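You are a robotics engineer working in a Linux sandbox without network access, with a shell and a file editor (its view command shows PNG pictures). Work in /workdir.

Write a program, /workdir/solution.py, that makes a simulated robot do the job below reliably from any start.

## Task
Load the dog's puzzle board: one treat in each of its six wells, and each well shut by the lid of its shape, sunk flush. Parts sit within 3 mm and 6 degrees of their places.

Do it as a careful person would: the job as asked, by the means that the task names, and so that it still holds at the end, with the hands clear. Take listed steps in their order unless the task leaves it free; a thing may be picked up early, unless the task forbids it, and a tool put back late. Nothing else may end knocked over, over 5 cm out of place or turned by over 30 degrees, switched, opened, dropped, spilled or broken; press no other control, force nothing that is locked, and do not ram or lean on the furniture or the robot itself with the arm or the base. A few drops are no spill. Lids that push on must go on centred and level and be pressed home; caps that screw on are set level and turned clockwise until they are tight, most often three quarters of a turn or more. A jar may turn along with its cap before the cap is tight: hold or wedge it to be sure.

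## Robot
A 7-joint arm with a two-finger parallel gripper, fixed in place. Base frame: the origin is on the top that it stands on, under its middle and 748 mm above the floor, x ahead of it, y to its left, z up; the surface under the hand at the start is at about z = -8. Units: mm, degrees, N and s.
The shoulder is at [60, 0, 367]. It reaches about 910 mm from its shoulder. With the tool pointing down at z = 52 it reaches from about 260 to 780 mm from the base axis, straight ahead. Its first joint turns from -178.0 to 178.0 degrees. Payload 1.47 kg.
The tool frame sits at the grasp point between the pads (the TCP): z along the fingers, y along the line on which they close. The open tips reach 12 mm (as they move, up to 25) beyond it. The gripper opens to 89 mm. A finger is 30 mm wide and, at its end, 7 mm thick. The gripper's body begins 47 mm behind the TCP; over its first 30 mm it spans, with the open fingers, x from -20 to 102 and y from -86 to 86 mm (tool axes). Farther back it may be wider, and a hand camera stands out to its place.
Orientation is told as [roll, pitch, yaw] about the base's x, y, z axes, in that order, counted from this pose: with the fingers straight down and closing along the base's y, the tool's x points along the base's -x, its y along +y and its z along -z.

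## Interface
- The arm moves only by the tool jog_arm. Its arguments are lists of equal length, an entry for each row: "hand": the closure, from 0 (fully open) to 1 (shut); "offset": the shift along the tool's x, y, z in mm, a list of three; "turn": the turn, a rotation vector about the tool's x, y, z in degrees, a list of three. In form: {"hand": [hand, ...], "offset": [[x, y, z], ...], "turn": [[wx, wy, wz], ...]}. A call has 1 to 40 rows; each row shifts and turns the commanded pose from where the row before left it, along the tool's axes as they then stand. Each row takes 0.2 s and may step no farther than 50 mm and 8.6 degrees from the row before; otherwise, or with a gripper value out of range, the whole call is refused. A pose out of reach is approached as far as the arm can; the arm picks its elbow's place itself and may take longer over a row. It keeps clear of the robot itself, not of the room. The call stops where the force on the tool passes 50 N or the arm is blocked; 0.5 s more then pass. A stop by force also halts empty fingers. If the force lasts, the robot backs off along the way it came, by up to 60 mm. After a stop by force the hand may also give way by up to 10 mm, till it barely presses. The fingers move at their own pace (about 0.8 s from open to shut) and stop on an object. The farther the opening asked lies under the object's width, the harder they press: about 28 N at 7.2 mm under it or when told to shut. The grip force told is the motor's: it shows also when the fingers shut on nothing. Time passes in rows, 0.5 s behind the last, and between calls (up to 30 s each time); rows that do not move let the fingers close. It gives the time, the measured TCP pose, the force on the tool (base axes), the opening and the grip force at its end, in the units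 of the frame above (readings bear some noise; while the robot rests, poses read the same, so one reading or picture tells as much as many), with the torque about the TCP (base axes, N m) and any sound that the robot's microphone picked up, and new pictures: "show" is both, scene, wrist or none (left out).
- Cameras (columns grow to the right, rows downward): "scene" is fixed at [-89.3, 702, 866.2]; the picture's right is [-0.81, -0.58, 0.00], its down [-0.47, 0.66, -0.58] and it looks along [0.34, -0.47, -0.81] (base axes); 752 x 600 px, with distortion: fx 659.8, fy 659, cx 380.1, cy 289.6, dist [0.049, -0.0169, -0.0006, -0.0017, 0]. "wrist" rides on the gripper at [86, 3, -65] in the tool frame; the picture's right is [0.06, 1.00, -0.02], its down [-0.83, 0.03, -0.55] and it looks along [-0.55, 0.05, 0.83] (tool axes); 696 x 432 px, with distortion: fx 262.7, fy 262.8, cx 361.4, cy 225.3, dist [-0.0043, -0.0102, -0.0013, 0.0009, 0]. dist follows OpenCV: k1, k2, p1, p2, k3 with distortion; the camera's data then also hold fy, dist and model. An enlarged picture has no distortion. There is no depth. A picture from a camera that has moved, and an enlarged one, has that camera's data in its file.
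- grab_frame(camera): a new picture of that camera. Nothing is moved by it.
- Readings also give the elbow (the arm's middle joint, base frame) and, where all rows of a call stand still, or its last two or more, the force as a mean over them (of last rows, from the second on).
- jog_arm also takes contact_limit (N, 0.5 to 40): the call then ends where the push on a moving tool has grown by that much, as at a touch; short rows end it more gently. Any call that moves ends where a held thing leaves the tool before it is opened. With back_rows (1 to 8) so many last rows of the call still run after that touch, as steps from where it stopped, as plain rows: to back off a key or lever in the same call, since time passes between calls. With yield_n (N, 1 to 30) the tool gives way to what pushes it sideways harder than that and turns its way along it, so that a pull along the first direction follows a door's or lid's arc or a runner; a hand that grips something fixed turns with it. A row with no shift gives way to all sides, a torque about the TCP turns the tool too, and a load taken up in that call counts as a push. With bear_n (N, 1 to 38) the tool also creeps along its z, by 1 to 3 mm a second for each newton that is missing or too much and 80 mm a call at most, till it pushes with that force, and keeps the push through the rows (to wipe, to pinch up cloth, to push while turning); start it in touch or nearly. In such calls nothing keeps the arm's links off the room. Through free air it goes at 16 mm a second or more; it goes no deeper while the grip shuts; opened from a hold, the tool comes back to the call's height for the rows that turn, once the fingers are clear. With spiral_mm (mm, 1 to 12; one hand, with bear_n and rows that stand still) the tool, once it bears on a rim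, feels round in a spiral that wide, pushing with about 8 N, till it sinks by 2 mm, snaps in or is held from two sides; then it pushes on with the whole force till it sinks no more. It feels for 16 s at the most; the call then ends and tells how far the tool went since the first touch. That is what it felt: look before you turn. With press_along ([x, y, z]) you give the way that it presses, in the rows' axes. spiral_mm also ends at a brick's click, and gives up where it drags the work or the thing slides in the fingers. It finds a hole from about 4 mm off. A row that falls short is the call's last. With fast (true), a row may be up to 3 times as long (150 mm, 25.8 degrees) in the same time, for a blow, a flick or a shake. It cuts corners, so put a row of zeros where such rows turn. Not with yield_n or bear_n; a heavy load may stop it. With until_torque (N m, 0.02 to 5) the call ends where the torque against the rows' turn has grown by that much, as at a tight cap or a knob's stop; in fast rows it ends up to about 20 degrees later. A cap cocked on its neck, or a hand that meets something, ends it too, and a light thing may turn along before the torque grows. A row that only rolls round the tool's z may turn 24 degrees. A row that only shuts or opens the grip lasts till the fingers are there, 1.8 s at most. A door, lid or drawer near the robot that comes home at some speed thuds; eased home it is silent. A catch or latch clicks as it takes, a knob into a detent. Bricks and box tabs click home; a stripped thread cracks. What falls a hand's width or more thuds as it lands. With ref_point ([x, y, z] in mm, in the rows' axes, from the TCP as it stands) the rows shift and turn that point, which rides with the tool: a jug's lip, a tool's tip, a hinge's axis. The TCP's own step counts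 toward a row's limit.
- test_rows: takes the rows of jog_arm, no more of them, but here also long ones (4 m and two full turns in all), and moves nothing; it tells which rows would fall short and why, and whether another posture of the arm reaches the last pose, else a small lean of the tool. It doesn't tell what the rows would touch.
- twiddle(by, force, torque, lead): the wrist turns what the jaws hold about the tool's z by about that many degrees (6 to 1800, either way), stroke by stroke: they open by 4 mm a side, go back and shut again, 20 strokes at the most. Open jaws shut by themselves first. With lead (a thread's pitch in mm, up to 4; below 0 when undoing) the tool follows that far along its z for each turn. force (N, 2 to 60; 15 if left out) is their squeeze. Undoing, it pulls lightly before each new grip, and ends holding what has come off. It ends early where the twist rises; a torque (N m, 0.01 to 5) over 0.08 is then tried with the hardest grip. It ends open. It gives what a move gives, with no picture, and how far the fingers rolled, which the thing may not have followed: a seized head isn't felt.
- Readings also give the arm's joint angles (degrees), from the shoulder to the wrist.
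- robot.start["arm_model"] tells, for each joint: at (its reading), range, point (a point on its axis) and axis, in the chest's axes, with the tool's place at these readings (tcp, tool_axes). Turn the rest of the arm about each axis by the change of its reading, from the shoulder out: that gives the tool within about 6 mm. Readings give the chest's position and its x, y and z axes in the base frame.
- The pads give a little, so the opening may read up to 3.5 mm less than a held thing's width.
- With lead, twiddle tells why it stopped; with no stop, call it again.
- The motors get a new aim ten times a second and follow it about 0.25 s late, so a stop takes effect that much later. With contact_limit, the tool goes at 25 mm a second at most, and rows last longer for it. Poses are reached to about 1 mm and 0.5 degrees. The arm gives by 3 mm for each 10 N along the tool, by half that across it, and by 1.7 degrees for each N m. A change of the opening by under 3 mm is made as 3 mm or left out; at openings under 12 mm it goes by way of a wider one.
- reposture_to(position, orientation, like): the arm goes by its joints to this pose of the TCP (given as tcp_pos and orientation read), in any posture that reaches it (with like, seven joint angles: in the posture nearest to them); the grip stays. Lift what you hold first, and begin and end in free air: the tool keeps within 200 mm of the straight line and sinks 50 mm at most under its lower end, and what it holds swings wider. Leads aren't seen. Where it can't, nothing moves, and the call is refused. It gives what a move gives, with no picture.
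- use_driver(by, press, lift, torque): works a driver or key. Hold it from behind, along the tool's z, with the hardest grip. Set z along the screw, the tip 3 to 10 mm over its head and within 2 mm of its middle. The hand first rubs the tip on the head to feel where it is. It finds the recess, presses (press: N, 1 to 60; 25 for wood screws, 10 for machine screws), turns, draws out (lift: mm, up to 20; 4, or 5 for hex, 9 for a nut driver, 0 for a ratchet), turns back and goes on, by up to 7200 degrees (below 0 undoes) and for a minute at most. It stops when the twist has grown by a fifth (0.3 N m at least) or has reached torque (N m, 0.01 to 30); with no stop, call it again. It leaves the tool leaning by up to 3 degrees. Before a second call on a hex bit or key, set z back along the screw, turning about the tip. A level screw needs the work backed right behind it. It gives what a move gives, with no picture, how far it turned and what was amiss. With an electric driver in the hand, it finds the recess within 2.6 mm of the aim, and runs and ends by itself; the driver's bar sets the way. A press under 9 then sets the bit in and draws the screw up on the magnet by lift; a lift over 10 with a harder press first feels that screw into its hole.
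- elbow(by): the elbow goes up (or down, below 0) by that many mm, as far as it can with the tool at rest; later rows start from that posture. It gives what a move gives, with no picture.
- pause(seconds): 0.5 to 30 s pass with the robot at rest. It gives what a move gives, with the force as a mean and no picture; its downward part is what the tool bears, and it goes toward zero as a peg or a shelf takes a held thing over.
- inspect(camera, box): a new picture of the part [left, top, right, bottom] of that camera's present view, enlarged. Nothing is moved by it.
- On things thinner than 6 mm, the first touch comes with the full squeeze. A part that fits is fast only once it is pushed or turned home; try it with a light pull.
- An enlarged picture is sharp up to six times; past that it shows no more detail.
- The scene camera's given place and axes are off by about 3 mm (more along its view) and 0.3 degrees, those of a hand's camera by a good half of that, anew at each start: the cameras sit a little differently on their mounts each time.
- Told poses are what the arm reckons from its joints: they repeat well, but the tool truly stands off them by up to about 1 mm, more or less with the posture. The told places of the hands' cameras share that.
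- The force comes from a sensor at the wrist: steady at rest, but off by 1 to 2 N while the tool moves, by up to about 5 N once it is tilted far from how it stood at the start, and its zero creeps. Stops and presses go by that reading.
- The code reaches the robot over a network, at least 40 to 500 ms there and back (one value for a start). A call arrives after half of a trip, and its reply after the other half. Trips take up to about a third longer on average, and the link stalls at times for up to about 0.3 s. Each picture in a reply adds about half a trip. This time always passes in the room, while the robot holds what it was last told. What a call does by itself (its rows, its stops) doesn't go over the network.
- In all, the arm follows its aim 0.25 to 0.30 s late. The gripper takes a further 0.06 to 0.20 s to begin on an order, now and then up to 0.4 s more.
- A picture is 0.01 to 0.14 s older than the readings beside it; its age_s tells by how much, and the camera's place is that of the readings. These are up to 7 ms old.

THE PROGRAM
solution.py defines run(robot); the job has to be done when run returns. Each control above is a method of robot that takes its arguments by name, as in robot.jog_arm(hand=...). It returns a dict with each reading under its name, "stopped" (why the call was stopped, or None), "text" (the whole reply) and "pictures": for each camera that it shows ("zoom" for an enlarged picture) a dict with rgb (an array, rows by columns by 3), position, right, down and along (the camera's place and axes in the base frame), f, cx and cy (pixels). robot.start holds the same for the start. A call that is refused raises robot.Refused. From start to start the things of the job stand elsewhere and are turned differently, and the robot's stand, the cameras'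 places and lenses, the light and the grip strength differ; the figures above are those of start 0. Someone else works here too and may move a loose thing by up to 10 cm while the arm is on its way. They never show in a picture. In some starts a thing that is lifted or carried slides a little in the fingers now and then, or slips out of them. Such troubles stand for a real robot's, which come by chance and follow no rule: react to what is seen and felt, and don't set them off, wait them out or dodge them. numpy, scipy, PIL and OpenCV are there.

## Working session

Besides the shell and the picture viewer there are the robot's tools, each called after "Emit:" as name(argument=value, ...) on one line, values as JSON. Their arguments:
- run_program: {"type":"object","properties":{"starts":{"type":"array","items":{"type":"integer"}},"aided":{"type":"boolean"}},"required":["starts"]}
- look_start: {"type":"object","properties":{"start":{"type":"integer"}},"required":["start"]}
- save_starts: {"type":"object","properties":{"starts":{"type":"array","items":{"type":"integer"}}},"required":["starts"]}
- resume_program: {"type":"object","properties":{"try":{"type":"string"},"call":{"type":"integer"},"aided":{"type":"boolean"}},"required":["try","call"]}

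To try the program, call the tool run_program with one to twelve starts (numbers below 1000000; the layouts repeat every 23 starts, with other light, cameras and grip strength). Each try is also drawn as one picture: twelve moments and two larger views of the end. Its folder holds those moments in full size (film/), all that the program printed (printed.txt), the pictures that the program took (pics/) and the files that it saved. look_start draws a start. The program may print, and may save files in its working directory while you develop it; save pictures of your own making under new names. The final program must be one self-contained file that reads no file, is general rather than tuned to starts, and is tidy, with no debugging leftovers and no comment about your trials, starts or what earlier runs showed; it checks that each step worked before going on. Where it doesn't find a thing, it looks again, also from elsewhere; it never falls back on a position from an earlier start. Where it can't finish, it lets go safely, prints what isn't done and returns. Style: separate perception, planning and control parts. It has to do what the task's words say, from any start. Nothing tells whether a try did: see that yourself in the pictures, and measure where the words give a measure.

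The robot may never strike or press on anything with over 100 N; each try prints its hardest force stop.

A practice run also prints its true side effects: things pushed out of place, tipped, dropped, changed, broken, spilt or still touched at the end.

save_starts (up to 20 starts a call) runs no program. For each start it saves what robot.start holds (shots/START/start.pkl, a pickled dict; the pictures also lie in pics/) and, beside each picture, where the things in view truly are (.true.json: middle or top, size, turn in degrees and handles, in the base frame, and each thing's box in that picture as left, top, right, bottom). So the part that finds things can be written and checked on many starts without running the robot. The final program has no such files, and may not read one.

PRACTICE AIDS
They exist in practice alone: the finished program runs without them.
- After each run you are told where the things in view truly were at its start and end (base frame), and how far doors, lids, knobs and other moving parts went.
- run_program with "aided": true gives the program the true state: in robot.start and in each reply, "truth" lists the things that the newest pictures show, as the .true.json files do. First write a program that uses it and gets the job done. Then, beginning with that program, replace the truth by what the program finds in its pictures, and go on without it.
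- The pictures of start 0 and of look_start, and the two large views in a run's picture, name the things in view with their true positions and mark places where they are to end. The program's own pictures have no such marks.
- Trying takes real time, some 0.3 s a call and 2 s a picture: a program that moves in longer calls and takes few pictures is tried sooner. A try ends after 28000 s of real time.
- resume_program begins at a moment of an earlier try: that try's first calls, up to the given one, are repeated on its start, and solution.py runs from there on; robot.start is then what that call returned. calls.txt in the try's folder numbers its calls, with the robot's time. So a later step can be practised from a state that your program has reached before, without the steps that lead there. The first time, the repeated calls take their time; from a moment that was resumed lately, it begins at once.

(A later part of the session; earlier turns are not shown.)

```bash
cd /workdir && sed -n 420,670p src/b_perception.py
```

```text
        if board is not None:
            ground |= board.covers(self.cells, margin=45.0)
        parts, _ = ndimage.label(ground)
        self.ground = parts == 1 + np.bincount(parts.ravel(), minlength=2)[1:].argmax()

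    def surrounds(self, spot):
        radii = range(40, 110 if spot.is_lid else 200, 8)
        rays = spot.pos + np.array([polygon(radius) for radius in radii]) - self.cells[0, 0]
        return sample(self.ground, rays[..., :2] / self.STEP).max(axis=0).mean() > 0.6

    def of_kind(self, is_lid):
        return [spot for spot in self.spots if spot.is_lid == is_lid]

    def is_table(self, place):
        return self.ground[apart(self.cells, place) < 200].mean() > 0.5

    def free_places(self, radius):
        free = depth_inside(self.green & self.ground) * self.STEP > radius
        return self.cells[::3, ::3][free[::3, ::3]]


def trace(view, inner, outer):
    """The outline (pixels) and colour of the thing that shows at inner, and not at outer."""
    looks = np.dstack([view.colour, 0.15 * cv2.GaussianBlur(view.light, (0, 0), 0.8)])
    inner, outer = (view.project(points[view.sees(points)]) for points in (inner, outer))
    if len(inner) < 5 or len(outer) < 10:
        raise Setback("the thing is out of sight")
    own = np.median(sample(looks, inner), axis=0)
    others = np.unique(np.round(sample(looks, outer) / 0.08), axis=0) * 0.08
    others = others[length(others - own) > 0.3 * length(own[:2])]
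    to_own = length(looks - own)
    mask = view.clear & (to_own < 0.7 * length(own[:2]))
    for other in others:
        mask[mask] = to_own[mask] < length(looks[mask] - other)
    mask = cv2.morphologyEx(np.uint8(mask), cv2.MORPH_OPEN, np.ones((3, 3)))
    contours = cv2.findContours(mask, cv2.RETR_EXTERNAL, cv2.CHAIN_APPROX_NONE)[0]
    hits = [sum(cv2.pointPolygonTest(contour, tuple(pixel), False) > 0 for pixel in inner)
            if len(contour) > 40 else 0 for contour in contours]
    if max(hits, default=0) < 0.3 * len(inner):
        raise Setback("nothing stands out where the thing should be")
    rough = contours[int(np.argmax(hits))][:, 0].astype(float)
    tangents = ndimage.gaussian_filter1d(rough, 3.0, axis=0, order=1, mode="wrap")
    normals = tangents[:, ::-1] * (1, -1) / (length(tangents)[:, None] + 1e-9)
    lines = rough[:, None] + np.arange(-4.0, 4.1, 0.25)[:, None] * normals[:, None]
    slopes = length(slope(np.diff(sample(view.rgb, lines)), 3.0))
    outline = lines[np.arange(len(lines)), slopes.argmax(axis=1)]
    outline = outline[(sample(view.clear, lines) > 0.99).all(axis=1)]
    if len(outline) < 20:
        raise Setback("too little of the thing shows")
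    return outline[::max(1, len(outline) // 150)], own[:2]


def trace_at(view, is_lid, middle):
    """Trace the lid or treat whose bulk lies about this point."""
    radii = ((5.0, 10.0, 15.0), (54.0, 60.0)) if is_lid else ((2.0, 4.0), (21.0, 25.0))
    facing = Pose(middle, np.eye(3) if is_lid else view.camera.rot)
    return trace(view, *(facing.apply(np.vstack([polygon(r) for r in rings])) for rings in radii))


def hull_sides(corners):
    """The start, run and outward normal of each side of the convex hull of these pixels."""
    hull = corners[cv2.convexHull(np.float32(corners), returnPoints=False)[:, 0]]
    sides = np.roll(hull, -1, axis=0) - hull
    return hull, sides, sides[:, ::-1] * (1, -1) / (length(sides)[:, None] + 1e-9)


def beyond_solid(view, solid, pose, pixels):
    """How many mm the pixels lie outside a solid's silhouette; below zero inside it."""
    hulls = [hull_sides(view.project(pose.apply(part))) for part in solid]
    gaps = [(pixels @ normals.T - (starts * normals).sum(axis=1)).max(axis=1)
            for starts, _, normals in hulls]
    return np.min(gaps, axis=0) * view.pixel_size(pose.pos)


def silhouette(view, solid, pose):
    """Pixels along the part of a solid's silhouette that is in sight, and the normals there."""
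    spacing = 0.8 / view.pixel_size(pose.pos)
    marks = []
    for part in solid:
        starts, sides, normals = hull_sides(view.project(pose.apply(part)))
        ends = np.r_[0.0, np.cumsum(length(sides))]
        places = np.interp(np.arange(0.0, ends[-1] - 0.1, spacing), ends, np.arange(len(ends)))
        index = np.int32(places)
        marks.append(np.c_[starts[index] + sides[index] * (places % 1)[:, None], normals[index]])
    pixels, normals = np.hsplit(np.vstack(marks), 2)
    shown = ((beyond_solid(view, solid, pose, pixels) > -0.1)
             & (sample(view.clear, pixels + 4 * normals) > 0.99)
             & (sample(view.clear, pixels - 4 * normals) > 0.99))
    return pixels[shown], normals[shown]


def snap(view, thing, reach):
    """The colour edges within reach (mm) of a thing's silhouette, and how many were sought."""
    pixels, normals = silhouette(view, thing.solid, thing.pose)
    if len(pixels) < 12:
        raise Setback("the thing is out of sight")
    span = reach / view.pixel_size(thing.pose.pos) + 3.0
    lines = pixels[:, None] + np.arange(-span, span, 0.5)[:, None] * normals[:, None]
    slopes = length(slope(np.diff(sample(view.rgb, lines)), 2.0))
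    unlike = length(sample(view.colour, lines) - thing.colour)
    unlike[sample(view.clear, lines) < 0.99] = np.nan
    leaving = np.nan_to_num(unlike[:, 12:] - unlike[:, :-12])
    scores = slopes[:, 6:-6] * np.clip(leaving - 0.08, 0.0, 0.5)
    edges = lines[np.arange(len(lines)), scores.argmax(axis=1) + 6]
    return edges[scores.max(axis=1) > 0], len(pixels)


def fit_solid(solid, sightings, guess, leeway):
    """The pose at which a solid has the outlines seen, and its misfit in mm."""
    def misses(change):
        pose = guess.nudged(change)
        return np.concatenate([beyond_solid(view, solid, pose, outline)
                               for view, outline in sightings])

    change = robust_fit(misses, np.zeros(6), leeway, "soft_l1", 1.0)
    change = robust_fit(misses, change, leeway, "cauchy", 0.3)
    return guess.nudged(change), np.minimum(np.abs(misses(change)), 3.0).mean()


def follow(thing, view, leeway, sightings=(), reaches=(9.0, 3.0, 1.2)):
    """The thing as a view shows it near its known pose, and the share of its outline that fits."""
    guess = thing.pose
    for reach in reaches:
        outline, sought = snap(view, thing, reach)
        if len(outline) < 10:
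            return thing, 0.0
        pose, _ = fit_solid(thing.solid, [*sightings, (view, outline)], guess, leeway)
        thing = replace(thing, pose=pose)
    return thing, np.sum(np.abs(beyond_solid(view, thing.solid, pose, outline)) < 0.7) / sought


def recognise(view, spot, board, shapes):
    """The lid (of one of these shapes) or the treat at a spot, from one view from above."""
    outline, colour = trace_at(view, spot.is_lid, spot.pos)
    ground = board.ground(spot.pos)
    middle = view.on_plane(outline, ground + 9.0).mean(axis=0)
    flat = Pose([*middle[:2], ground])
    leaning = [flat.nudged(np.r_[UP * 22.0, tilt * spin(angle)[:, 0]])
               for tilt in (50, 120) for angle in range(0, 360, 60)]
    askew = ([flat, *leaning], 0.65) if spot.is_lid else ([flat], 0.55)
    for rests, needed, leeway in (([flat], 0.75, (50, 50, 1, 0.3, 0.3, 200)),
                                  (*askew, (50, 50, 30, 40, 40, 200))):
        guesses = [Thing(shape, board.scale, rest @ Pose(rot=spin(heading)), colour)
                   for shape in (shapes if spot.is_lid else [None]) for rest in rests
                   for heading in range(0, shape.period if shape else 90, 30)]
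        fits = [fit_solid(guess.solid, [(view, outline)], guess.pose, leeway) for guess in guesses]
        best = np.argmin([misfit + abs(pose.pos[2] - guess.pose.pos[2]) / 150
                          for (pose, misfit), guess in zip(fits, guesses)])
        thing, agreement = follow(replace(guesses[best], pose=fits[best][0]), view, leeway,
                                  reaches=(3.0, 1.2))
        note("recognise", thing, agreement=agreement, misfit=fits[best][1], next=min([f[1] for f, t in zip(fits, guesses) if t.shape != thing.shape], default=0))  # DEV
        if agreement > needed:
            break
    else:
        raise Setback("the spot is no part of the puzzle")
    outline, _ = snap(view, thing, 1.2)
    # One view tells little of the height, but nothing lies under the ground.
    thing.pose = thing.pose.raised(max(0.0, board.ground(thing.pose.pos) - thing.pose.pos[2]))
    thing.toppled = spot.is_lid and thing.pose.tilt > 95.0
    thing.sunk = any(well.shape == thing.shape and is_closed(view, board, well)
                     for well in board.wells if apart(board.seat(well).pos, spot.pos) < 20)
    return thing, (view, outline[::3])


def pin_down(thing, sighting, view):
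    """The thing's pose from an earlier sighting together with a view from another side."""
    tilt = (5.0 if thing.shape else 0.3) + thing.pose.tilt
    thing, agreement = follow(thing, view, (20, 20, 20, tilt, tilt, 50), [sighting])
    note("pin", thing, agreement=agreement)  # DEV
    if agreement < 0.5:
        raise Setback("the thing no longer lies as it was seen")
    return thing if thing.pose.tilt > 3.5 else replace(thing, pose=thing.pose.levelled())


# ---- Held things ---------------------------------------------------------------------

EDGE_STEP = 0.1
SLIDE = np.array([4.0, 0.7, 4.0, 4.0, 6.0, 6.0])  # the usual size of a slide, in tool axes


def slid(held, change):
    """A held thing shifted by change[:3] and turned by change[3:] about where it is gripped."""
    pivot = Pose(UP * (KNOB_GRIP_HEIGHT if held.shape else 0.75 * TREAT_HEIGHT) * held.scale)
    return replace(held, pose=(held.pose @ pivot).nudged(change) @ pivot.inverse())


def edge_strengths(view, thing, pixels, normals, offsets):
    """How much like the thing's edge (0 to 1) it looks at offsets (mm) out from the pixels."""
    across = normals[:, None] / view.pixel_size(thing.pose.pos)
    lines = pixels[:, None] + offsets[:, None] * across
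    rgb = np.mean([sample(view.rgb, lines + shift * across[..., ::-1] * (1, -1))
                   for shift in np.linspace(-0.8, 0.8, 7)], axis=0)
    slopes = length(slope(np.log(rgb + 12), 2.5)) / EDGE_STEP
    leaving = slope(length(colour_of(rgb) - thing.colour), 5.0) / EDGE_STEP
    peaks = ((slopes == ndimage.maximum_filter1d(slopes, 11))
             & (ndimage.minimum_filter1d(sample(view.clear, lines), 15) > 0.99))
    return peaks * np.interp(slopes, (0.08, 0.24), (0, 1)) * np.interp(leaving, (0, 0.12), (0.5, 1))


def gather_edges(view, held, offsets):
    """Points on a held thing's outline, then on its plate's top edge within that outline.

    Gives the edge strengths across each point and how far a slide in each axis moves it.
    """
    for part in (held, replace(held, sunk=True)):
        pixels, normals = silhouette(view, part.solid, part.pose)
        if part.sunk:
            inner = beyond_solid(view, held.solid, held.pose, pixels) < -1.0
            pixels, normals = pixels[inner], normals[inner]
        if len(pixels) >= 12:
            gaps = np.array([beyond_solid(view, part.solid, slid(part, change).pose, pixels)
                             for change in 0.1 * np.eye(7, 6)])
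            yield edge_strengths(view, held, pixels, normals, offsets), (gaps[6] - gaps[:6]).T / 0.1
        elif not part.sunk:
            raise Setback("the held thing is out of sight")


def likeliest_slide(view, held, slide, reach):
    """A better slide than the one given, and the share of the outline that then fits.

    Many scattered trials each settle on the edges nearest to them; the best supported wins.
    """
    offsets = np.arange(-reach, reach, EDGE_STEP)
    edges = list(gather_edges(view, slid(held, slide), offsets))
    strengths, rates = map(np.concatenate, zip(*edges))
    _, nearest = ndimage.distance_transform_edt(strengths < 0.15, (1e4, 1), False, True)
    rows, stiffness = np.arange(len(rates)), SLIDE ** -2.0
    trials = np.random.default_rng(0).normal(0, np.linspace(0, SLIDE * reach / 8, 600))
    for tolerance in (2.0, 2.0, 1.5, 1.0, 1.0, 0.7, 0.5, 0.5, 0.5):
        expected = trials @ rates.T
        found = nearest[rows, np.searchsorted(offsets[:-1], expected)]
        support = strengths[rows, found] / (1 + ((offsets[found] - expected) / tolerance) ** 2) ** 2
        pull = (support * offsets[found]) @ rates - stiffness * slide
        trials = np.linalg.solve((support[:, None] * rates.T) @ rates + np.diag(stiffness),
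                                 pull[..., None])[..., 0]
    best = np.argmax(support.mean(axis=1) - 0.003 * (slide + trials) ** 2 @ stiffness)
    return slide + trials[best], np.mean(support[best, :len(edges[0][0])] > 0.1)


def find_in_hand(view, tool, held):
    """A held thing as it sits now; it may have slid, or swung between the pads."""
    slide = np.zeros(6)
    for reach in (14.0, 8.0, 2.0):
        slide, agreement = likeliest_slide(view.in_axes_of(tool), held, slide, reach)
    note("held", replace(held, pose=tool @ slid(held, slide).pose), agreement=agreement, change=slide)  # DEV
    if agreement < (0.7 if held.shape else 0.4) or (held.shape and length(slide[3:5]) > 18):
        raise Setback("the held thing is hard to make out")
    return slid(held, slide)
```

```bash
cd /workdir && cat src/c_planning.py src/d_control.py
```

```text
# ======================================================================================
# Planning
# ======================================================================================

OVERVIEW = 330.0     # the camera's height over the board when it sees all of it
CLOSE_VIEW = 215.0   # the camera's distance from a thing that it examines
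CLEAR_HEIGHT = 125.0  # a TCP height at which the hand and its load are over everything
APPROACH = 48.0      # from where the hand goes straight in to a grasp
HOVER = 40.0         # a held thing's height over the board while the well is measured
TREAT_GRIP = 8.5     # how far down a treat the finger tips reach
TIP_CLEARANCE = 2.5  # between the finger tips and a lid's plate
INWARD_LEANS = (0, -10, -20)  # near the robot they keep the arm from folding up tight


@dataclass
class Block:
    """An upright box, rounded by radius, that the hand stays margin away from."""
    pose: Pose
    half: tuple
    radius: float
    heights: tuple
    margin: float

    def distance(self, points):
        local = (points - self.pose.pos) @ self.pose.rot
        level = length(np.maximum(np.abs(local[:, :2]) - self.half, 0.0)) - self.radius
        upright = np.maximum(self.heights[0] - points[:, 2], points[:, 2] - self.heights[1])
        return length(np.maximum(np.c_[level, upright], 0.0)).min() - self.margin


def post(place, radius, heights, margin):
    return Block(Pose([*place[:2], 0.0]), (0.0, 0.0), radius, heights, margin)


POLE = post(STAND_POLE, 32.0, (100.0, 2000.0), 10.0)
STAND = (
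    Block(Pose(np.mean(STAND_PLATE, axis=1)), np.ptp(STAND_PLATE[:2], axis=1) / 2, 0.0,
          STAND_PLATE[2], 5.0),
    post((0.0, 0.0), 115.0, (0.0, 70.0), 8.0),
    post(SHOULDER, 85.0, (100.0, 450.0), 10.0),
    POLE,
)


def twist(tool):
    """How far the hand is turned from having its camera on the side away from the robot."""
    return wrapped(tool.heading - bearing(tool.pos - SHOULDER))


def arm_joints(tool):
    """The shoulder, the raised elbow, the wrist and the hand's hub at this pose."""
    axis = tool.rot[:, 2]
    hub = tool.pos - TOOL_LENGTH * axis
    inward = SHOULDER - hub - axis * ((SHOULDER - hub) @ axis)
    wrist = hub + WRIST_OFFSET * inward / length(inward)
    span = length(wrist - SHOULDER)
    way = (wrist - SHOULDER) / span
    lift = UP - way * way[2]
    along = (span ** 2 + UPPER_ARM ** 2 - FOREARM ** 2) / (2 * span)
    across = np.sqrt(max(0.0, UPPER_ARM ** 2 - along ** 2))
    return SHOULDER, SHOULDER + along * way + across * lift / length(lift), wrist, hub


def wrist_bend(tool):
    """How much more steeply the hand points than the forearm; near zero the wrist may flip."""
    _, elbow, wrist, _ = arm_joints(tool)
    outward = spin(bearing(wrist - SHOULDER))[:, 0]
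    forearm, hand = (np.arctan2(way @ outward, -way[2]) for way in (wrist - elbow, tool.rot[:, 2]))
    return np.degrees(forearm - hand)


def arm_span(tool):
    """How far the wrist is from the shoulder."""
    return length(arm_joints(tool)[2] - SHOULDER)


def within_reach(tool, slack=0.0):
    """Whether the arm takes this pose and stays off the stand's pole."""
    joints = arm_joints(tool)
    if not (160 - slack < arm_span(tool) < 640 + slack
            and apart(joints[2], SHOULDER) > 120 and abs(twist(tool)) < 151 + slack):
        return False
    links = np.vstack([np.linspace(a, b, 10) for a, b in itertools.pairwise(joints)])
    return POLE.distance(links) > 65 - 2 * slack


def hand_points(gap):
    def ticks(span):
        return np.linspace(*span, int(np.ptp(span) / 11) + 2)
    return np.vstack([box(*map(ticks, ranges)) for ranges in hand_boxes(gap)])


class Space:
    """What the hand, at a given opening and with what it holds, has to keep clear of."""

    def __init__(self, board, spots, mishaps, gap, load=()):
        self.board, self.mishaps = board, mishaps
        self.points = np.vstack([hand_points(gap), *load])
        self.floor = 40.0 if board is None else board.foot
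        self.supports = []
        self.blocks = list(STAND)
        for spot in spots:
            z = spot.pos[2]
            if spot.is_lid:
                self.blocks += [post(spot.pos, 34.0, (z - 12, z - 3), 1.0),
                                post(spot.pos, 13.0, (z - 12, z + 24), 2.0)]
            else:
                self.blocks.append(post(spot.pos, 9.0, (z - 12, z + 9), 0.5))
        if board is not None:
            self.supports.append(Block(board.pose, np.multiply(BOARD_HALF, board.scale), 2.5,
                                       (board.foot, board.top), 0.5))
            self.blocks += [post(board.mouth(well).pos, 12.0, (board.top, board.top + 28), 2.0)
                            for well in board.wells if well.shut]

    def room(self, tool):
        """The distances to the nearest obstacle, and to the table or the board."""
        points = tool.apply(self.points)
        return (min(block.distance(points) for block in self.blocks),
                min([points[:, 2].min() - self.floor]
                    + [block.distance(points) for block in self.supports]))

    def allows(self, tool):
        """Whether a pose that has shifted a little from its plan is still safe."""
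        return within_reach(tool, slack=5.0) and min(self.room(tool)) > -1.0

    def cost(self, *tools):
        """How awkward these poses are; infinite if one is out of reach or meets something."""
        if not all(within_reach(tool) for tool in tools):
            return np.inf
        free, above = np.min([self.room(tool) for tool in tools], axis=0)
        if min(free, above) <= 0:
            return np.inf
        cramp = max(0.0, 210.0 - arm_span(tools[0]))
        failures = sum(length(pose.pos - tools[0].pos) < 55
                       and abs(wrapped(pose.heading - tools[0].heading)) < 35
                       for pose in self.mishaps)
        return (twist(tools[0]) / 90) ** 2 + (cramp / 15) ** 2 + 20 / (free + 1) + 3 * failures


def cheapest(options, what):
    """The choice of the least cost among (cost, choice) pairs."""
    cost, choice = min(options, key=lambda option: option[0], default=(np.inf, None))
    if not np.isfinite(cost):
        raise NoWay(f"the hand finds no way to {what}")
    return choice


def sweep(start, goal, height, bulge):
    """Poses from start round the robot to goal: no lower than height, bulge farther out."""
    def polar(tool):
        lean = turn_of(tool_rot(tool.heading).T @ tool.rot)
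        return np.r_[bearing(tool.pos - SHOULDER), apart(tool.pos, SHOULDER), tool.pos[2],
                     twist(tool), lean]

    first, last = polar(start), polar(goal)
    change = last - first
    travel = np.hypot(np.radians(change[0]) * (max(first[1], last[1]) + bulge), length(change[1:3]))
    turn = np.hypot(change[0] + change[3], length(change[4:]))
    poses = []
    for share in np.linspace(0, 1, int(max((travel + bulge) / 36, turn / 7.5)) + 2):
        angle, radius, z, twisted, *lean = first + share * change
        radius += bulge * np.sin(np.pi * share)
        pos = SHOULDER * (1, 1, 0) + spin(angle) @ (radius, 0.0, max(z, height))
        poses.append(Pose(pos, tool_rot(angle + twisted) @ turned(lean)))
    return poses + [goal]


def plan_route(space, start, goal):
    """The lowest and straightest sweep that keeps clear; if it can, with the arm at ease."""
    def at_ease(tool):
        return within_reach(tool, slack=5.0) and arm_span(tool) > least_span

    least_span = min(195.0, arm_span(start), arm_span(goal)) - 3.0
    needed = min(10.0, *space.room(start), *space.room(goal)) - 0.5
    demands = (at_ease, lambda tool: within_reach(tool, slack=5.0), lambda tool: True)
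    heights, bulges = (0, 90, 110, 130, 160, 220, 320), (0, 50, -50, 120, -120)
    for demand, height, bulge in itertools.product(demands, heights, bulges):
        poses = sweep(start, goal, height, bulge)
        if all(demand(tool) and min(space.room(tool)) > needed for tool in poses[1:]):
            if demand is not at_ease: note("loose route", start=start.pos, goal=goal.pos, height=height, level=demands.index(demand))  # DEV
            return poses
    raise NoWay("the hand finds no clear route")


def plan_look(space, mount, tool, target, distance):
    """A pose near tool from which the camera looks steeply down on the target."""
    outward = bearing(target - SHOULDER)
    options = []
    for angle, (lean, slant) in itertools.product(
            range(-135, 136, 15), ((24, 0), (35, 0), (45, -15), (55, -28), (12, 7), (0, 18))):
        heading = outward + angle
        rot = tool_rot(heading, lean)
        eye = target + spin(heading) @ turned([0, slant, 0]) @ (UP * distance)
        pose = Pose(eye - rot @ mount.pos, rot)
        effort = (abs(slant) / 6 + abs(twist(pose) - twist(tool)) / 120 + lean / 100
                  + max(0.0, 25.0 - wrist_bend(pose)) / 4)
        options.append((space.cost(pose) + effort, pose))
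    return cheapest(options, "look there")


def pose_toward(angle, radius, height, lean):
    """A pose at this bearing from the robot, as far round as the stand lets the arm go."""
    angle = np.clip(angle, -130.0, 100.0)
    return Pose(SHOULDER * (1, 1, 0) + spin(angle) @ (radius, 0.0, height), tool_rot(angle, lean))


def easy_pose(angle):
    """High in free air, with the upper arm leaning forward as it does at work."""
    return pose_toward(angle, 520.0, 310.0, 0.0)


def survey_pose(angle):
    """High over the table, with the camera looking straight down."""
    return pose_toward(angle, 470.0, 430.0, 28.0)


def plan_survey(table_map, middle):
    """Survey poses to either side of a bearing, as far round as the table is seen to reach."""
    yield survey_pose(middle)
    for side in (-1, 1):
        reached = 0
        while reached < 80:
            farther = [reached + step for step in (40, 30, 20)
                       if table_map.is_table(survey_pose(middle + side * (reached + step)).pos)]
            if not farther:
                break
            reached = farther[0]
            yield survey_pose(middle + side * reached)


def places_beside(board):
    """A place on the table off each of the board's sides."""
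    x, y = np.multiply(BOARD_HALF, board.scale) + 50.0
    return board.pose.raised(board.foot - board.top).apply(
        [(x, 0, 0), (0, y, 0), (-x, 0, 0), (0, -y, 0)])


def plan_calibration(space, board, tool):
    """Views of the board from several sides and heights, in the order of the least turning."""
    outward = bearing(board.pose.pos - SHOULDER)
    middle = board.pose.pos + spin(outward) @ (30.0, 0.0, 0.0)
    poses = [Pose(middle + UP * height, tool_rot(outward + angle)) @ Pose([ahead, 0.0, 0.0])
             for angle, height, ahead in ((-110, 130, -20), (0, 220, 30), (0, 105, -35),
                                          (110, 130, -20))]
    poses = [pose for pose in poses if np.isfinite(space.cost(pose))]
    return poses[::-1] if twist(tool) > 0 else poses


def plan_touch(space, board, tool):
    """The pose at which the shut fingers meet the wood between the wells."""
    places = box((-47.5, 47.5), (-80.0, 0.0, 80.0), (0.0,)) * board.scale
    poses = [Pose(place, tool_rot(heading)).raised(tip_reach(0.0))
             for place in board.pose.apply(places) for heading in range(0, 360, 30)]
    return cheapest([(space.cost(pose.raised(3.0), pose.raised(25.0))
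                      + abs(twist(pose) - twist(tool)) / 90 + abs(arm_span(pose) - 400) / 50, pose)
                     for pose in poses], "touch the board")


def backed_off(tool):
    return tool @ Pose([0.0, 0.0, -APPROACH])


def grip_on(thing, angle, lean=0.0):
    """The tool's pose in a thing's own axes when it holds the knob or the treat's top."""
    rot = tool_rot(angle, lean)
    if thing.shape is None:
        height, depth = TREAT_HEIGHT * thing.scale, TREAT_GRIP
    else:
        height = KNOB_GRIP_HEIGHT * thing.scale
        headroom = height - LID_THICKNESS * thing.scale - TIP_CLEARANCE
        depth = ((headroom - FINGER_HALF_WIDTH * abs(np.sin(np.radians(lean))))
                 / np.cos(np.radians(lean)))
    return Pose(UP * height - rot[:, 2] * (tip_reach(thing.width) - depth), rot)


def grip_on_plate(lid, angle, side):
    """The tool's pose in a lid's own axes when it holds the plate by its faces."""
    rot = spin(angle) @ turned([90.0, 0.0, 0.0]) @ tool_rot(side)
    return Pose(UP * lid.width / 2 - rot[:, 2] * (tip_reach(0.0) + KNOB_WIDTH / 2 + 2.5), rot)


def pick_cost(space, tool):
    """How awkward a grasp is, with the way in and out and the last look before it."""
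    eye = backed_off(tool).apply(np.mean(CAMERA_BOX, axis=1))
    hidden = space.board.hides(tool.apply(UP * tip_reach(0.0)), eye)
    return (space.cost(tool, backed_off(tool), tool.raised(APPROACH))
            + (180.0 - tool.tilt) / 10 + 5 * hidden)


def hover_options(space, tool):
    """(cost, pose) beside a placing pose, from where the camera sees the well past the load."""
    poses = [tool.raised(HOVER + LID_THICKNESS) @ Pose([x, y, 0.0])
             for x, y in ((-40, 0), (-25, 45), (-25, -45), (0, 65), (0, -65))]
    for rank, pose in enumerate(poses):
        cost = space.cost(pose, tool.raised(LID_THICKNESS + 6.0))
        if np.isfinite(cost):
            return cost + 0.5 * rank, pose
    return np.inf, None


def plan_treat_grip(space, treat):
    grips = [grip_on(treat, angle, lean) for angle in (0, 90, 180, 270) for lean in (0, -6, -12)]
    return cheapest([(pick_cost(space, treat.pose @ grip), grip) for grip in grips],
                    "take the treat")


def plan_release(board, well, rot, treat):
    """The pose at which a held treat hangs in the middle of the well's mouth."""
    tool = Pose(board.mouth(well).pos - rot @ treat.pose.apply(UP * TREAT_HEIGHT / 2), rot)
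    return tool.raised(board.top + 1.0 - tip_height(tool, treat.width))


def plan_treat_drop(space, laden, board, well, tool, treat):
    """The pose from which the well is measured before the held treat goes in."""
    options = []
    for heading, lean in itertools.product(range(0, 360, 15), INWARD_LEANS):
        drop = plan_release(board, well, tool_rot(heading, lean), treat).raised(2.0)
        cost, hover = hover_options(laden, drop)
        effort = abs(twist(drop) - twist(tool)) / 45 + abs(lean) / 10
        options.append((space.cost(drop) + cost + effort, hover))
    return cheapest(options, "bring the treat to its well")


def plan_lid_move(space, laden_with, board, well, lid):
    """The grip on a lid, its turn in the well and the pose from which the well is measured."""
    if lid.pose.tilt > 50.0:
        raise NoWay("the lid has to be laid flat first")
    options = []
    for angle, lean in itertools.product(range(0, 360, 15), INWARD_LEANS):
        grip = grip_on(lid, angle, lean)
        to_pick = pick_cost(space, lid.pose @ grip)
        for turn in range(0, 360, lid.shape.period) if np.isfinite(to_pick) else ():
            fit = Pose(rot=spin(turn))
            options.append((to_pick + space.cost(board.seat(well) @ fit @ grip), grip, fit))
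    for cost, grip, fit in sorted(options, key=lambda option: option[0]):
        if np.isfinite(cost):
            _, hover = hover_options(laden_with(grip), board.seat(well) @ fit @ grip)
            if hover is not None:
                return grip, fit, hover
    raise NoWay("the hand finds no way to bring the lid to its well")


def plan_any_grip(space, thing):
    """For a thing that can't go straight to its well: a grip, as far askew as it has to be."""
    if thing.toppled:
        options = [(0.0, grip_on_plate(thing, angle, side))
                   for angle in range(0, 360, 10) for side in (0, 180)]
    elif thing.shape:
        options = [(0.0, grip_on(thing, angle, lean)) for angle in range(0, 360, 10)
                   for lean in (-20, -10, 0, 10, 20, 28, 35, 40, 45, 50)]
    else:
        options = [(abs(wrapped(4 * angle)) / 60 + abs(shift) / 6,
                    grip_on(thing, angle, lean) @ Pose([shift, 0.0, 0.0]))
                   for angle in range(0, 360, 10) for shift in range(-12, 13, 4)
                   for lean in (-15, 0, 15, 30)]
    return cheapest([(askew + pick_cost(space, thing.pose @ grip), grip)
                     for askew, grip in options], "take the thing")


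def resting_pose(held, pose):
    """How a held thing is set down at the origin: flat, or on an edge from which it tips flat."""
    if not held.toppled:
        return Pose(rot=spin(pose.heading))
    axis = np.cross(pose.rot[:, 2], UP)
    slanted = Pose(rot=turned(axis / length(axis) * (pose.tilt - 45.0)) @ pose.rot)
    return slanted.raised(-slanted.apply(held.solid[0])[:, 2].min())


def plan_rest(laden, board, tool, held, places):
    """A pose on the table for the held thing, in easy reach and well away from the board."""
    def remoteness(place):
        return (apart(place, tool.pos) + 8 * max(0.0, abs(apart(place, SHOULDER) - 480.0) - 120.0)
                + 500 * board.covers(place, margin=150.0))

    resting = resting_pose(held, tool @ held.pose)
    for place, untwist in itertools.product(sorted(places, key=remoteness), (0.0, 0.5, 1.0)):
        swing = bearing(place - SHOULDER) - bearing(tool.pos - SHOULDER) - untwist * twist(tool)
        pose = Pose([*place[:2], board.foot], spin(swing)) @ resting
        if np.isfinite(pick_cost(laden, pose.raised(3.0) @ held.pose.inverse())):
            return pose
    raise NoWay("there is no free place on the table")


# ======================================================================================
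# Control
# ======================================================================================

class Arm:
    """Moves the hand along poses and keeps the newest readings."""

    READING_ZERO = np.diag([-1.0, 1.0, -1.0])

    def __init__(self, robot):
        self.robot = robot
        self.gap = FULL_GAP
        self.aim = None
        self.read(robot.start)
        self.goal = self.aim  # where the hand was last sent; the aim is how far that got

    def read(self, reply):
        angles = Rotation.from_euler("xyz", reply["orientation"], degrees=True)
        self.pose = Pose(reply["tcp_pos"], angles.as_matrix() @ self.READING_ZERO)
        self.opening = reply["opening"]
        self.joints = reply["joint angles"]
        self.elbow = np.array(reply["elbow"])
        if self.aim is None or not self.is_at(self.aim, 2.0, 0.8):
            self.aim = self.pose

    def is_at(self, goal, distance, angle):
        return (length(self.pose.pos - goal.pos) < distance
                and length(turn_of(self.pose.rot.T @ goal.rot)) < angle)

    def jog(self, poses, stride=45.0, **options):
        """Go through the poses, stride mm to a row; tells whether something stopped the hand."""
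        self.goal, rows = poses[-1], []
        for goal in poses:
            start = rows[-1] if rows else self.aim
            shift, turn = goal.pos - start.pos, turn_of(goal.rot @ start.rot.T)
            count = int(max(length(shift) / stride, length(turn) / 8.4)) + 1
            rows += [start.nudged(np.r_[shift, turn] * (i + 1) / count) for i in range(count)]
        for first in range(0, len(rows), 40):
            batch = rows[first:first + 40]
            steps = [a.inverse() @ b for a, b in itertools.pairwise([self.aim] + batch)]
            reply = self.robot.jog_arm(
                hand=[float(1 - self.gap / FULL_GAP)] * len(steps),
                offset=[step.pos.tolist() for step in steps],
                turn=[turn_of(step.rot).tolist() for step in steps], **options)
            self.aim = None if reply["stopped"] else batch[-1]
            self.read(reply)
            if reply["stopped"]:
                return True
        return False

    def move(self, *poses):
        """Go through free air, and make sure of having arrived."""
        if self.jog(poses) or not self.is_at(poses[-1], 6.0, 3.0):
            raise Setback("the arm did not get where it was sent")

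    def feel(self, goal, force, stride=0.8):
        """Go slowly toward goal; tells whether the hand touched something on the way."""
        return self.jog([goal], stride, contact_limit=force)

    def steered_to(self, goal):
        """The aim that makes up for how far the hand stands off its present aim."""
        return self.aim.nudged(np.r_[goal.pos - self.pose.pos, turn_of(goal.rot @ self.pose.rot.T)])

    def line_up(self, goal):
        """Go the last few mm down to a pose, correcting the aim till the hand is right over it."""
        for height in (2.0, 1.0, 0.0):
            self.jog([self.steered_to(goal.raised(height))])
            note("line up", err=self.pose.pos - goal.pos, turn=turn_of(self.pose.rot @ goal.rot.T))  # DEV
            if apart(self.pose.pos, goal.pos) < 0.4:
                break

    def rise(self, height):
        self.jog([self.aim.raised(height)])

    def set_gap(self, gap):
        self.gap = np.clip(gap, 0.0, FULL_GAP)
        self.jog([self.aim])

    def raise_elbow(self):
        """Swing the elbow back up if it has sagged to one side."""
        sag = arm_joints(self.pose)[1] - self.elbow
        if length(sag) > 100:
            self.read(self.robot.elbow(by=float(max(sag[2], 0.0) + 10.0)))
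            note("elbow", before=sag, after=arm_joints(self.pose)[1] - self.elbow, joints=self.joints)  # DEV

    def is_contorted(self):
        return max(abs(self.joints[2]), abs(self.joints[4])) > 70 or abs(twist(self.pose)) >= 155

    def is_wound_up(self):
        """Whether the shoulder has swung round so far that it may soon meet its stop."""
        return abs(self.joints[0]) > 125 and abs(self.joints[2]) > 80

    def straighten(self, goal):
        """Take a pose high in free air, with the elbow over the line from shoulder to hand."""
        angles = Rotation.from_matrix(goal.rot @ self.READING_ZERO).as_euler("xyz", degrees=True)
        try:
            reply = self.robot.reposture_to(
                position=goal.pos.tolist(), orientation=angles.tolist(),
                like=[float(bearing(goal.pos - SHOULDER)), 25, 0, 80, 0, 75, 0])
        except self.robot.Refused:
            self.jog([goal])
        else:
            self.aim = goal
            self.read(reply)


class Eye:
    """Takes wide and enlarged views with the hand's camera."""

    def __init__(self, robot, arm):
        self.robot, self.arm = robot, arm
        self.lens = robot.start["pictures"]["wrist"]
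        self.mount = arm.pose.inverse() @ camera_pose(self.lens)
        self.mount_error = np.zeros(6)

    def view_of(self, picture):
        return View(picture, self.arm.pose, self.arm.opening, self.mount_error)

    def wide(self):
        return self.view_of(self.robot.grab_frame(camera="wrist")["pictures"]["wrist"])

    def close(self, points):
        """An enlarged view that takes in these points as far as the camera sees them."""
        local = (self.arm.pose @ self.mount).inverse().apply(points)
        pixels = (self.lens["f"] * local[:, :2] / np.maximum(local[:, 2:], 3.0)
                  + (self.lens["cx"], self.lens["cy"]))
        pixels = np.clip(pixels, 0, self.lens["rgb"].shape[1::-1])
        if np.ptp(pixels, axis=0).min() < 16:
            raise Setback("the place is out of the camera's view")
        frame = [int(value) for value in (*pixels.min(axis=0), *pixels.max(axis=0))]
        return self.view_of(self.robot.inspect(camera="wrist", box=frame)["pictures"]["zoom"])
```

```bash
cd /workdir && cat src/e_job.py src/z_dev.py
```

```text
# ======================================================================================
# The job
# ======================================================================================

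class Job:
    MOST_SETBACKS = 24
    MOST_STEPS = 70

    def __init__(self, robot):
        self.robot = robot
        self.arm = Arm(robot)
        self.eye = Eye(robot, self.arm)
        self.map = TableMap()
        self.board = None
        self.calibrated = False
        self.review_due = False
        self.held = None     # the thing in the fingers, with its pose in tool axes
        self.letdowns = []   # places where a spot could not be taken
        self.sources = []    # places from which treats were taken
        self.rests = []      # places where things were put aside
        self.mishaps = []    # poses that the hand was sent to when a step failed

    # ---- Getting about and looking ---------------------------------------------------

    def space(self, gap=None, held=None):
        held = held or self.held
        load = [held.pose.apply(part) for part in held.solid] if held else []
        gap = self.arm.opening if gap is None else gap
        return Space(self.board, self.map.spots, self.mishaps, gap, load)

    def move(self, *poses):
        try:
            self.arm.move(*poses)
        finally:
            if self.held is not None:
                self.check_hold()

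    def travel(self, goal, gap=None):
        """Go to a pose by a clear route; empty fingers take the given opening on the way."""
        route = plan_route(self.space(), self.arm.aim, goal)
        if gap is not None:
            self.arm.gap = gap
        self.move(*route)
        self.arm.raise_elbow()
        if self.arm.is_wound_up():
            note("wound up", joints=self.arm.joints)  # DEV
            self.untangle()
            self.move(*plan_route(self.space(), self.arm.aim, goal))
            note("unwound", joints=self.arm.joints)  # DEV

    def untangle(self):
        """Take the hand high up and straighten the arm, if its joints have drifted far."""
        if self.arm.is_contorted():
            high = easy_pose(bearing(self.arm.pose.pos - SHOULDER))
            if self.arm.pose.pos[2] < high.pos[2] - 80.0:
                self.arm.jog(plan_route(self.space(), self.arm.aim, high))
            self.arm.straighten(high)

    def look_at(self, target, distance):
        self.untangle()
        self.travel(plan_look(self.space(FULL_GAP), self.eye.mount, self.arm.pose, target,
                              distance), FULL_GAP)

    def survey(self, enough):
        """Look over the table from high up, farther and farther round, till enough is found."""
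        self.untangle()
        middle = bearing((self.board.pose if self.board else self.arm.pose).pos - SHOULDER)
        best = 1.0
        for pose in plan_survey(self.map, middle):
            self.travel(pose, FULL_GAP)
            view = self.eye.wide()
            if not self.calibrated:
                score, board = spot_board(view, BOARD_HEIGHT - 5.0, (0.93, 1.0, 1.07))
                note("survey", board, score=score)  # DEV
                if score > best:
                    best, self.board = score, board
            self.map.update(view, self.board)
            note("map", self.map)  # DEV
            if enough():
                return

    def find_board(self):
        """Measure the board from straight above; look for it if it is not where it was."""
        known = self.calibrated
        for attempt in range(4):
            self.look_at(self.board.pose.pos, OVERVIEW + 40.0 * attempt)
            wide = self.eye.wide()
            scales = [self.board.scale] if known else np.arange(0.9, 1.11, 0.04)
            score, board = spot_board(wide, self.board.top, scales)
            note("spot_board", board, score=score)  # DEV
            if score < 0.9:
                continue
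            if abs(wrapped(board.pose.heading - self.board.pose.heading)) > 90:
                board.pose = board.pose @ Pose(rot=spin(180.0))
            if apart(board.pose.pos, self.board.pose.pos) > 40:
                self.board = replace(self.board, pose=board.pose)
                continue
            view = self.eye.close(board.corners(grown=20.0))
            leeway = (30, 30, 0.01, 30, 0.1 if known else 20)
            board, _, _ = fit_board(board, [view], leeway, ((0, 12.0), (0, 4.0)))
            board.wells = self.board.wells if known else name_wells(view, board)
            board, _, agreement = fit_board(board, [view], leeway, ((2, 2.0), (0, 1.2)))
            note("find_board", board, agreement=agreement, wells=[(w.shape.name[:3], round(w.place.heading)) for w in board.wells] if not known else "")  # DEV
            if agreement > 0.6:
                self.board = replace(board, scale=self.board.scale) if known else board
                self.map.update(wide, self.board)
                note("map", self.map)  # DEV
                return view
        raise Setback("the board is not to be made out")

    def calibrate(self):
        """Find the board, feel its height, and fit its size and the camera's mount."""
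        self.survey(lambda: self.board and len(self.map.of_kind(is_lid=True)) >= 6
                    and len(self.map.of_kind(is_lid=False)) >= 3)
        if self.board is None:
            raise Setback("the board is not to be seen")
        self.find_board()
        touch = plan_touch(self.space(0.0), self.board, self.arm.pose)
        self.travel(touch.raised(25.0), 0.0)
        if not self.arm.feel(touch.raised(-18.0), 3.0):
            raise Setback("the fingers did not meet the board")
        # The board was seen from straight above, so its size follows its height.
        rise = self.arm.pose.pos[2] - touch.pos[2]
        self.board = replace(self.board, pose=self.board.pose.raised(rise),
                             scale=self.board.scale * (1 - rise / OVERVIEW))
        self.arm.rise(40.0)
        views = []
        for pose in plan_calibration(self.space(FULL_GAP), self.board, self.arm.pose):
            self.travel(pose, FULL_GAP)
            views.append(self.eye.close(self.board.corners()))
        board, mount_error, agreement = fit_board(
            self.board, views, (10, 10, 0.01, 5, 3), ((8, 3.0), (2, 2.0), (0, 1.2)),
            self.eye.mount_error)
        note("calibrate", board, agreement=agreement, mount=mount_error, rise=rise, n=len(views))  # DEV
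        if agreement < 0.55:
            raise Setback("the views of the board disagree")
        self.board, self.eye.mount_error, self.calibrated = board, mount_error, True

    def review(self):
        """See from above which wells are open, and which of those hold a treat."""
        view = self.find_board()
        for well in self.board.wells:
            if well.shut and pocket_shows(view, self.board, well):
                well.shut, self.map.on_board = False, True
            filled = holds_treat(view, self.board, well)
            well.filled = well.filled if filled is None else filled
        self.review_due = False

    def sight_well(self, well):
        """From near a well: the board as it lies now, and the view that shows it."""
        view = self.eye.close(self.board.mouth(well).apply(polygon(75.0)))
        board, _, agreement = fit_board(self.board, [view], (5, 5, 0.5, 0.5, 0.001),
                                        ((5, 1.5), (0, 1.0)))
        note("sight_well", agreement=agreement, change=board.mouth(well).pos - self.board.mouth(well).pos)  # DEV
        if agreement < 0.45:
            raise Setback("the board no longer lies as it was seen")
        return board, view

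    # ---- Taking and holding things ---------------------------------------------------

    def choose_spot(self, is_lid, most_failures):
        """The next spot to take: treats with the most room first, lids from near to far."""
        def rank(spot):
            failures = sum(apart(spot.pos, place) < 15 for place in self.letdowns)
            if is_lid or self.board.covers(spot.pos):
                return failures, -np.inf, apart(spot.pos, self.board.pose.pos)
            gaps = [apart(spot.pos, other.pos) for other in spots if other is not spot]
            company = sum(gap < 180 for gap in gaps + [apart(spot.pos, p) for p in self.sources])
            return failures, -company, -min(gaps, default=0.0)

        spots = self.map.of_kind(is_lid)
        spot = min(spots, key=rank, default=None)
        return spot if spot and rank(spot)[0] <= most_failures else None

    def search(self, is_lid):
        """Look for a lid or a treat from high up, and then beside the board, till one is found."""
        def found():
            return self.choose_spot(is_lid, 1) is not None

        if not found():
            self.map.on_edge = is_lid and self.map.on_board
            self.survey(found)
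        for place in places_beside(self.board):
            if not found():
                with contextlib.suppress(NoWay):
                    self.look_at(place, OVERVIEW)
                    self.map.update(self.eye.wide(), self.board)
                    note("map", self.map)  # DEV

    def examine(self, is_lid):
        """Go over the next lid or treat and tell what it is and how it lies."""
        for _ in range(8):
            self.search(is_lid)
            wanted = self.choose_spot(is_lid, self.MOST_SETBACKS)
            if wanted is None:
                break
            self.letdowns.append(wanted.pos)
            self.look_at(wanted.pos, CLOSE_VIEW)
            fresh = self.map.update(self.eye.wide(), self.board)
            note("map", self.map)  # DEV
            near = [spot for spot in fresh
                    if spot.is_lid == is_lid and apart(spot.pos, wanted.pos) < 30]
            if near:
                spot = min(near, key=lambda spot: apart(spot.pos, wanted.pos))
                view = self.eye.close(spot.pos + polygon(62.0 if is_lid else 36.0))
                shapes = [well.shape for well in self.board.wells if not well.shut]
                return (spot, *recognise(view, spot, self.board, shapes))
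        raise Loss(f"no {'lid' if is_lid else 'treat'} is to be seen")

    def space_for(self, spot, thing):
        others = [other for other in self.map.spots if other is not spot]
        return Space(self.board, others, self.mishaps, thing.open_gap)

    def view_of(self, thing):
        return self.eye.close(thing.pose.apply(polygon(62.0 if thing.shape else 36.0, z=9.0)))

    def pick(self, spot, thing, sighting, grip):
        """Look once more from just above the thing, then take it and lift it."""
        self.travel(backed_off(thing.pose @ grip), thing.open_gap)
        thing = pin_down(thing, sighting, self.view_of(thing))
        grasp = thing.pose @ grip
        too_low = self.board.ground(thing.pose.pos) + 1.0 - tip_height(grasp, thing.width)
        grasp = grasp.raised(max(0.0, too_low))
        self.arm.move(grasp @ Pose([0.0, 0.0, -30.0 if thing.shape else -17.0]))
        if self.arm.feel(self.arm.steered_to(grasp), 4.0, stride=1.2):
            if length(self.arm.pose.pos - grasp.pos) > 4.0:
                raise Setback("the fingers met something on their way down")
            note("early touch", err=self.arm.pose.pos - grasp.pos)  # DEV
            self.arm.rise(1.0)
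        self.arm.set_gap(thing.width - 10.0)
        in_hand = self.arm.pose.inverse() @ thing.pose
        in_hand.pos[1] = 0.0
        self.held = replace(thing, pose=in_hand, sunk=False)
        self.check_hold()
        self.arm.rise(APPROACH)
        self.check_hold()
        self.map.spots.remove(spot)
        self.letdowns.pop()

    def check_hold(self):
        excess = self.arm.opening - self.held.width
        if abs(excess) > 1.2: note("hold", excess=excess)  # DEV
        if excess < -6.0:
            self.held = None
            raise Loss("the fingers are empty")

    def measure_hold(self):
        """See how the held thing sits in the fingers now."""
        self.check_hold()
        view = self.view_of(replace(self.held, pose=self.arm.pose @ self.held.pose))
        self.held = find_in_hand(view, self.arm.pose, self.held)

    def let_go(self, spare):
        self.arm.set_gap(self.arm.opening + spare)
        self.held = None

    def put_aside(self):
        """Empty the hand onto a free and handy place on the table."""
        self.untangle()
        self.check_hold()
        pose = plan_rest(self.space(), self.board, self.arm.pose, self.held,
                         self.map.free_places(65.0))
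        tool = pose @ self.held.pose.inverse()
        self.travel(tool.raised(APPROACH))
        if not self.arm.feel(tool.raised(10.0), 3.0, stride=1.5):
            self.arm.feel(tool.raised(-8.0), 3.0)
        self.map.spots.append(Spot(self.held.shape is not None, pose.pos + UP * 12.0))
        if not self.held.toppled:
            self.rests.append(pose.pos)
        self.let_go(14.0)
        self.arm.move(backed_off(self.arm.aim))

    def fetch(self, spot, thing, sighting):
        """Move a thing that lies awkwardly to a handy place."""
        if any(apart(thing.pose.pos, place) < 5.0 for place in self.rests):
            raise NoWay("the way to the well is blocked")
        self.pick(spot, thing, sighting, plan_any_grip(self.space_for(spot, thing), thing))
        self.put_aside()

    # ---- Treats ----------------------------------------------------------------------

    def fill_next(self):
        """Put a treat into the empty well that lies farthest from it."""
        spot, treat, sighting = self.examine(is_lid=False)
        empty = [well for well in self.board.wells if not well.filled]
        well = max(empty, key=lambda well: apart(self.board.mouth(well).pos, spot.pos))
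        space = self.space_for(spot, treat)
        try:
            grip = plan_treat_grip(space, treat)
        except NoWay:
            self.fetch(spot, treat, sighting)
            return
        self.pick(spot, treat, sighting, grip)
        self.sources.append(spot.pos)
        hover = plan_treat_drop(space, self.space(), self.board, well, self.arm.pose, self.held)
        self.travel(hover)
        self.measure_hold()
        board, view = self.sight_well(well)
        if holds_treat(view, board, well):
            well.filled = True
            raise Setback("the well holds a treat already")
        drop = plan_release(board, well, hover.rot, self.held)
        self.move(drop.raised(20.0))
        if self.arm.feel(self.arm.steered_to(drop), 3.0, stride=1.2):
            self.arm.rise(1.0)
        note("drop", err=self.arm.pose.pos - drop.pos, lean=180 - drop.tilt)  # DEV
        self.let_go(6.0)
        well.filled, self.review_due = True, len(empty) == 1
        self.arm.move(self.arm.aim.raised(25.0), hover)
        board, view = self.sight_well(well)
        if not holds_treat(view, board, well):
            raise Loss("the treat is not seen in its pocket")

    # ---- Lids ------------------------------------------------------------------------

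    def shut_next(self):
        """Put the next lid into its well."""
        def laden_with(grip):
            return self.space(KNOB_WIDTH, replace(lid, pose=grip.inverse()))

        spot, lid, sighting = self.examine(is_lid=True)
        well = next(well for well in self.board.wells if well.shape == lid.shape)
        space = self.space_for(spot, lid)
        try:
            grip, fit, hover = plan_lid_move(space, laden_with, self.board, well, lid)
        except NoWay:
            self.fetch(spot, lid, sighting)
            return
        self.pick(spot, lid, sighting, grip)
        board = self.seat_lid(space, well, fit, hover)
        self.let_go(6.0)
        self.press_flush()
        self.arm.rise(APPROACH)
        if not is_closed(self.view_of(replace(lid, pose=board.seat(well))), board, well):
            raise Loss("the lid is not seen to sit in its well")
        well.shut = True
        self.review_due = all(well.shut for well in self.board.wells)

    def seat_lid(self, space, well, fit, hover):
        """Get the held lid into its well; if it meets the rim, measure anew, then feel about."""
        for shift in (np.zeros(3), np.zeros(3), *polygon(1.3, sides=5)):
            self.travel(hover)
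            self.measure_hold()
            board, view = self.sight_well(well)
            if holds_treat(view, board, well) is False:
                raise Setback("the well's treat is gone")
            seated = board.seat(well) @ Pose(shift) @ fit @ self.held.pose.inverse()
            if not space.allows(seated.raised(3.0)):
                raise Setback("the lid has slid too far in the fingers")
            if self.insert(seated):
                return board
            self.arm.rise(HOVER)
        raise Setback("the lid does not go into its well")

    def insert(self, seated):
        """Lower the held lid from just over its well; tells whether it went all the way in."""
        def height():
            return self.arm.pose.pos[2] - seated.pos[2]

        depth = LID_THICKNESS * self.board.scale
        self.move(seated.raised(depth + HOVER))
        if self.arm.feel(seated.raised(depth + 6.0), 5.0, stride=1.8):
            raise Loss("the lid met something on its way down")
        self.arm.line_up(seated.raised(depth + 3.0))
        self.check_hold()
        for force, overshoot in ((8.0, -0.5), (10.0, -0.5), (20.0, 6.0), (35.0, 11.0)):
            if force > 10.0 and height() > depth - 2.5:
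                break
            self.arm.feel(self.arm.aim.raised(-height() - overshoot), force)
            note("lowered", err=self.arm.pose.pos - seated.pos, force=force, lean=180 - seated.tilt)  # DEV
            if height() < 1.5:
                return True
        return False

    def press_flush(self):
        """Press on the lid with the finger tips, and feel that it is level with the board."""
        def proud():
            return tip_height(self.arm.pose, self.arm.opening) - self.board.top

        for force in (8.0, 25.0):
            self.arm.feel(self.arm.aim.raised(-proud() - 0.4 * force), force)
            note("flush", proud=proud())  # DEV
            if proud() < 1.8:
                return
        raise Loss("the lid stands proud of the board")

    # ---- The whole -------------------------------------------------------------------

    def next_step(self):
        if self.held is not None:
            return self.put_aside
        if not self.calibrated:
            return self.calibrate
        if self.review_due:
            return self.review
        if not all(well.filled for well in self.board.wells):
            return self.fill_next
        if not all(well.shut for well in self.board.wells):
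            return self.shut_next
        return None

    def get_clear(self):
        self.arm.rise(max(0.0, CLEAR_HEIGHT - self.arm.pose.pos[2]))

    def give_up(self):
        """Lower what is held till it rests, let go, and tell what is not done."""
        if self.held is not None:
            self.arm.feel(self.arm.aim.raised(-self.arm.pose.pos[2]), 3.0)
            self.let_go(10.0)
            self.get_clear()
        if not self.calibrated:
            print("Not done: the board was not found; no treat and no lid is in place.")
            return
        for well in self.board.wells:
            if not well.shut:
                lacks = "its lid" if well.filled else "its treat and its lid"
                print(f"Not done: the {well.shape.name} well lacks {lacks}.")
        print("Not done: the last look over the board.")

    def work(self):
        for _ in range(self.MOST_STEPS):
            step = self.next_step()
            if step is None:
                print("Done: each of the six wells holds a treat and is shut by its lid.")
                return
            if len(self.mishaps) > self.MOST_SETBACKS + (self.held is not None):
                break
            try:
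                step()
            except (Setback, self.robot.Refused, ValueError, cv2.error) as setback:
                print(f"Setback: {setback}.")
                if not isinstance(setback, Setback): note("EXC", tb=_tb.format_exc())  # DEV
                self.mishaps.append(self.arm.goal)
                self.map.on_board |= isinstance(setback, Loss)
                self.review_due = True
                self.get_clear()
        self.give_up()


def run(robot):
    Job(robot).work()


# ---- development wrapper
import pickle as _pk, time as _time, traceback as _tb
np.set_printoptions(precision=2, suppress=True, linewidth=200)
_D = {"n": 0, "truth": None, "log": [], "t": 0}
def _fmt(v):
    return f"{v:.2f}" if isinstance(v, (float, np.floating)) else str(v)
def note(tag, obj=None, **kw):
    s = f"[{_D['n']} t={_D['t']:.0f}] {tag}"
    T = _D["truth"] or []
    if isinstance(obj, Thing):
        nm = obj.shape.name if obj.shape else "dog treat"
        s += f" {nm} {obj.pose.pos} h={obj.pose.heading:.1f} tilt={obj.pose.tilt:.1f}"
        pts = np.vstack(obj.solid); mid = (pts.max(0) + pts.min(0)) / 2; mid[2] = pts[:, 2].max() / 2
        c = [t for t in T if t["name"].startswith(nm)]
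        if c:
            t = min(c, key=lambda t: apart(t["centre"], obj.pose.pos)); per = obj.shape.period if obj.shape else 90
            k = round((t["yaw"] - obj.pose.heading) / per) * per
            s += f" ERR {obj.pose.apply(spin(k) @ mid) - t['centre']} {obj.pose.heading + k - t['yaw']:.1f} truetilt {t['tilt']}"
    elif isinstance(obj, Board):
        s += f" {obj.pose.pos} h={obj.pose.heading:.2f} k={obj.scale:.4f}"
        if tag == "calibrate":
            s += "".join(f" TRUE {t['centre'][:2]} {t['foot_top_z']} {t['yaw']} {t['size'][0]/310:.4f}" for t in T if "board" in t["name"])
    elif isinstance(obj, TableMap):
        s += " L" + str([tuple(map(int, p.pos[:2])) for p in obj.of_kind(True)]).replace(" ", "") + " T" + str([tuple(map(int, p.pos[:2])) for p in obj.of_kind(False)]).replace(" ", "")
    print(s, *[f"{k}={_fmt(v)}" for k, v in kw.items()], file=_D.get("out"))
class _Rec:
    def __init__(s, robot):
        s.r = robot; s.start = robot.start; s.Refused = robot.Refused; _D["log"].append(("start", {}, robot.start))
    def __getattr__(s, name):
        def call(**kw):
            _D["n"] += 1
            try:
                r = getattr(s.r, name)(**kw)
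            except s.r.Refused as e:
                _D["log"].append((name, kw, str(e))); note("REFUSED " + name, why=str(e)); raise
            _D["log"].append((name, kw, r)); _D["t"] = r.get("t", _D["t"])
            if r.get("pictures"): _D["truth"] = r.get("truth")
            if r.get("stopped") and "as was asked" not in r["stopped"]: note("STOPPED", why=r["stopped"])
            extra = [l for l in r["text"].split("\n") if "sound" in l or "heard" in l or "spiral" in l or "short" in l]
            if extra: note("TEXT", text=extra)
            return r
        return call
_run = run
def run(robot):
    import sys
    t0 = _time.process_time(); _D["out"] = open("notes.txt", "w"); real = sys.stdout
    class Tee:
        def write(s, x): real.write(x); _D["out"].write(x)
        def flush(s): real.flush()
    sys.stdout = Tee()
    try:
        _run(_Rec(robot))
    finally:
        print(f"cpu {_time.process_time() - t0:.0f}s"); sys.stdout = real; _D["out"].close()
        for _, _, r in _D["log"]:
            for p in (r.get("pictures") or {}).values() if isinstance(r, dict) else ():
                p["rgb"] = cv2.imencode(".png", p["rgb"])[1]
        _pk.dump(_D["log"], open("log.pkl", "wb"))
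```

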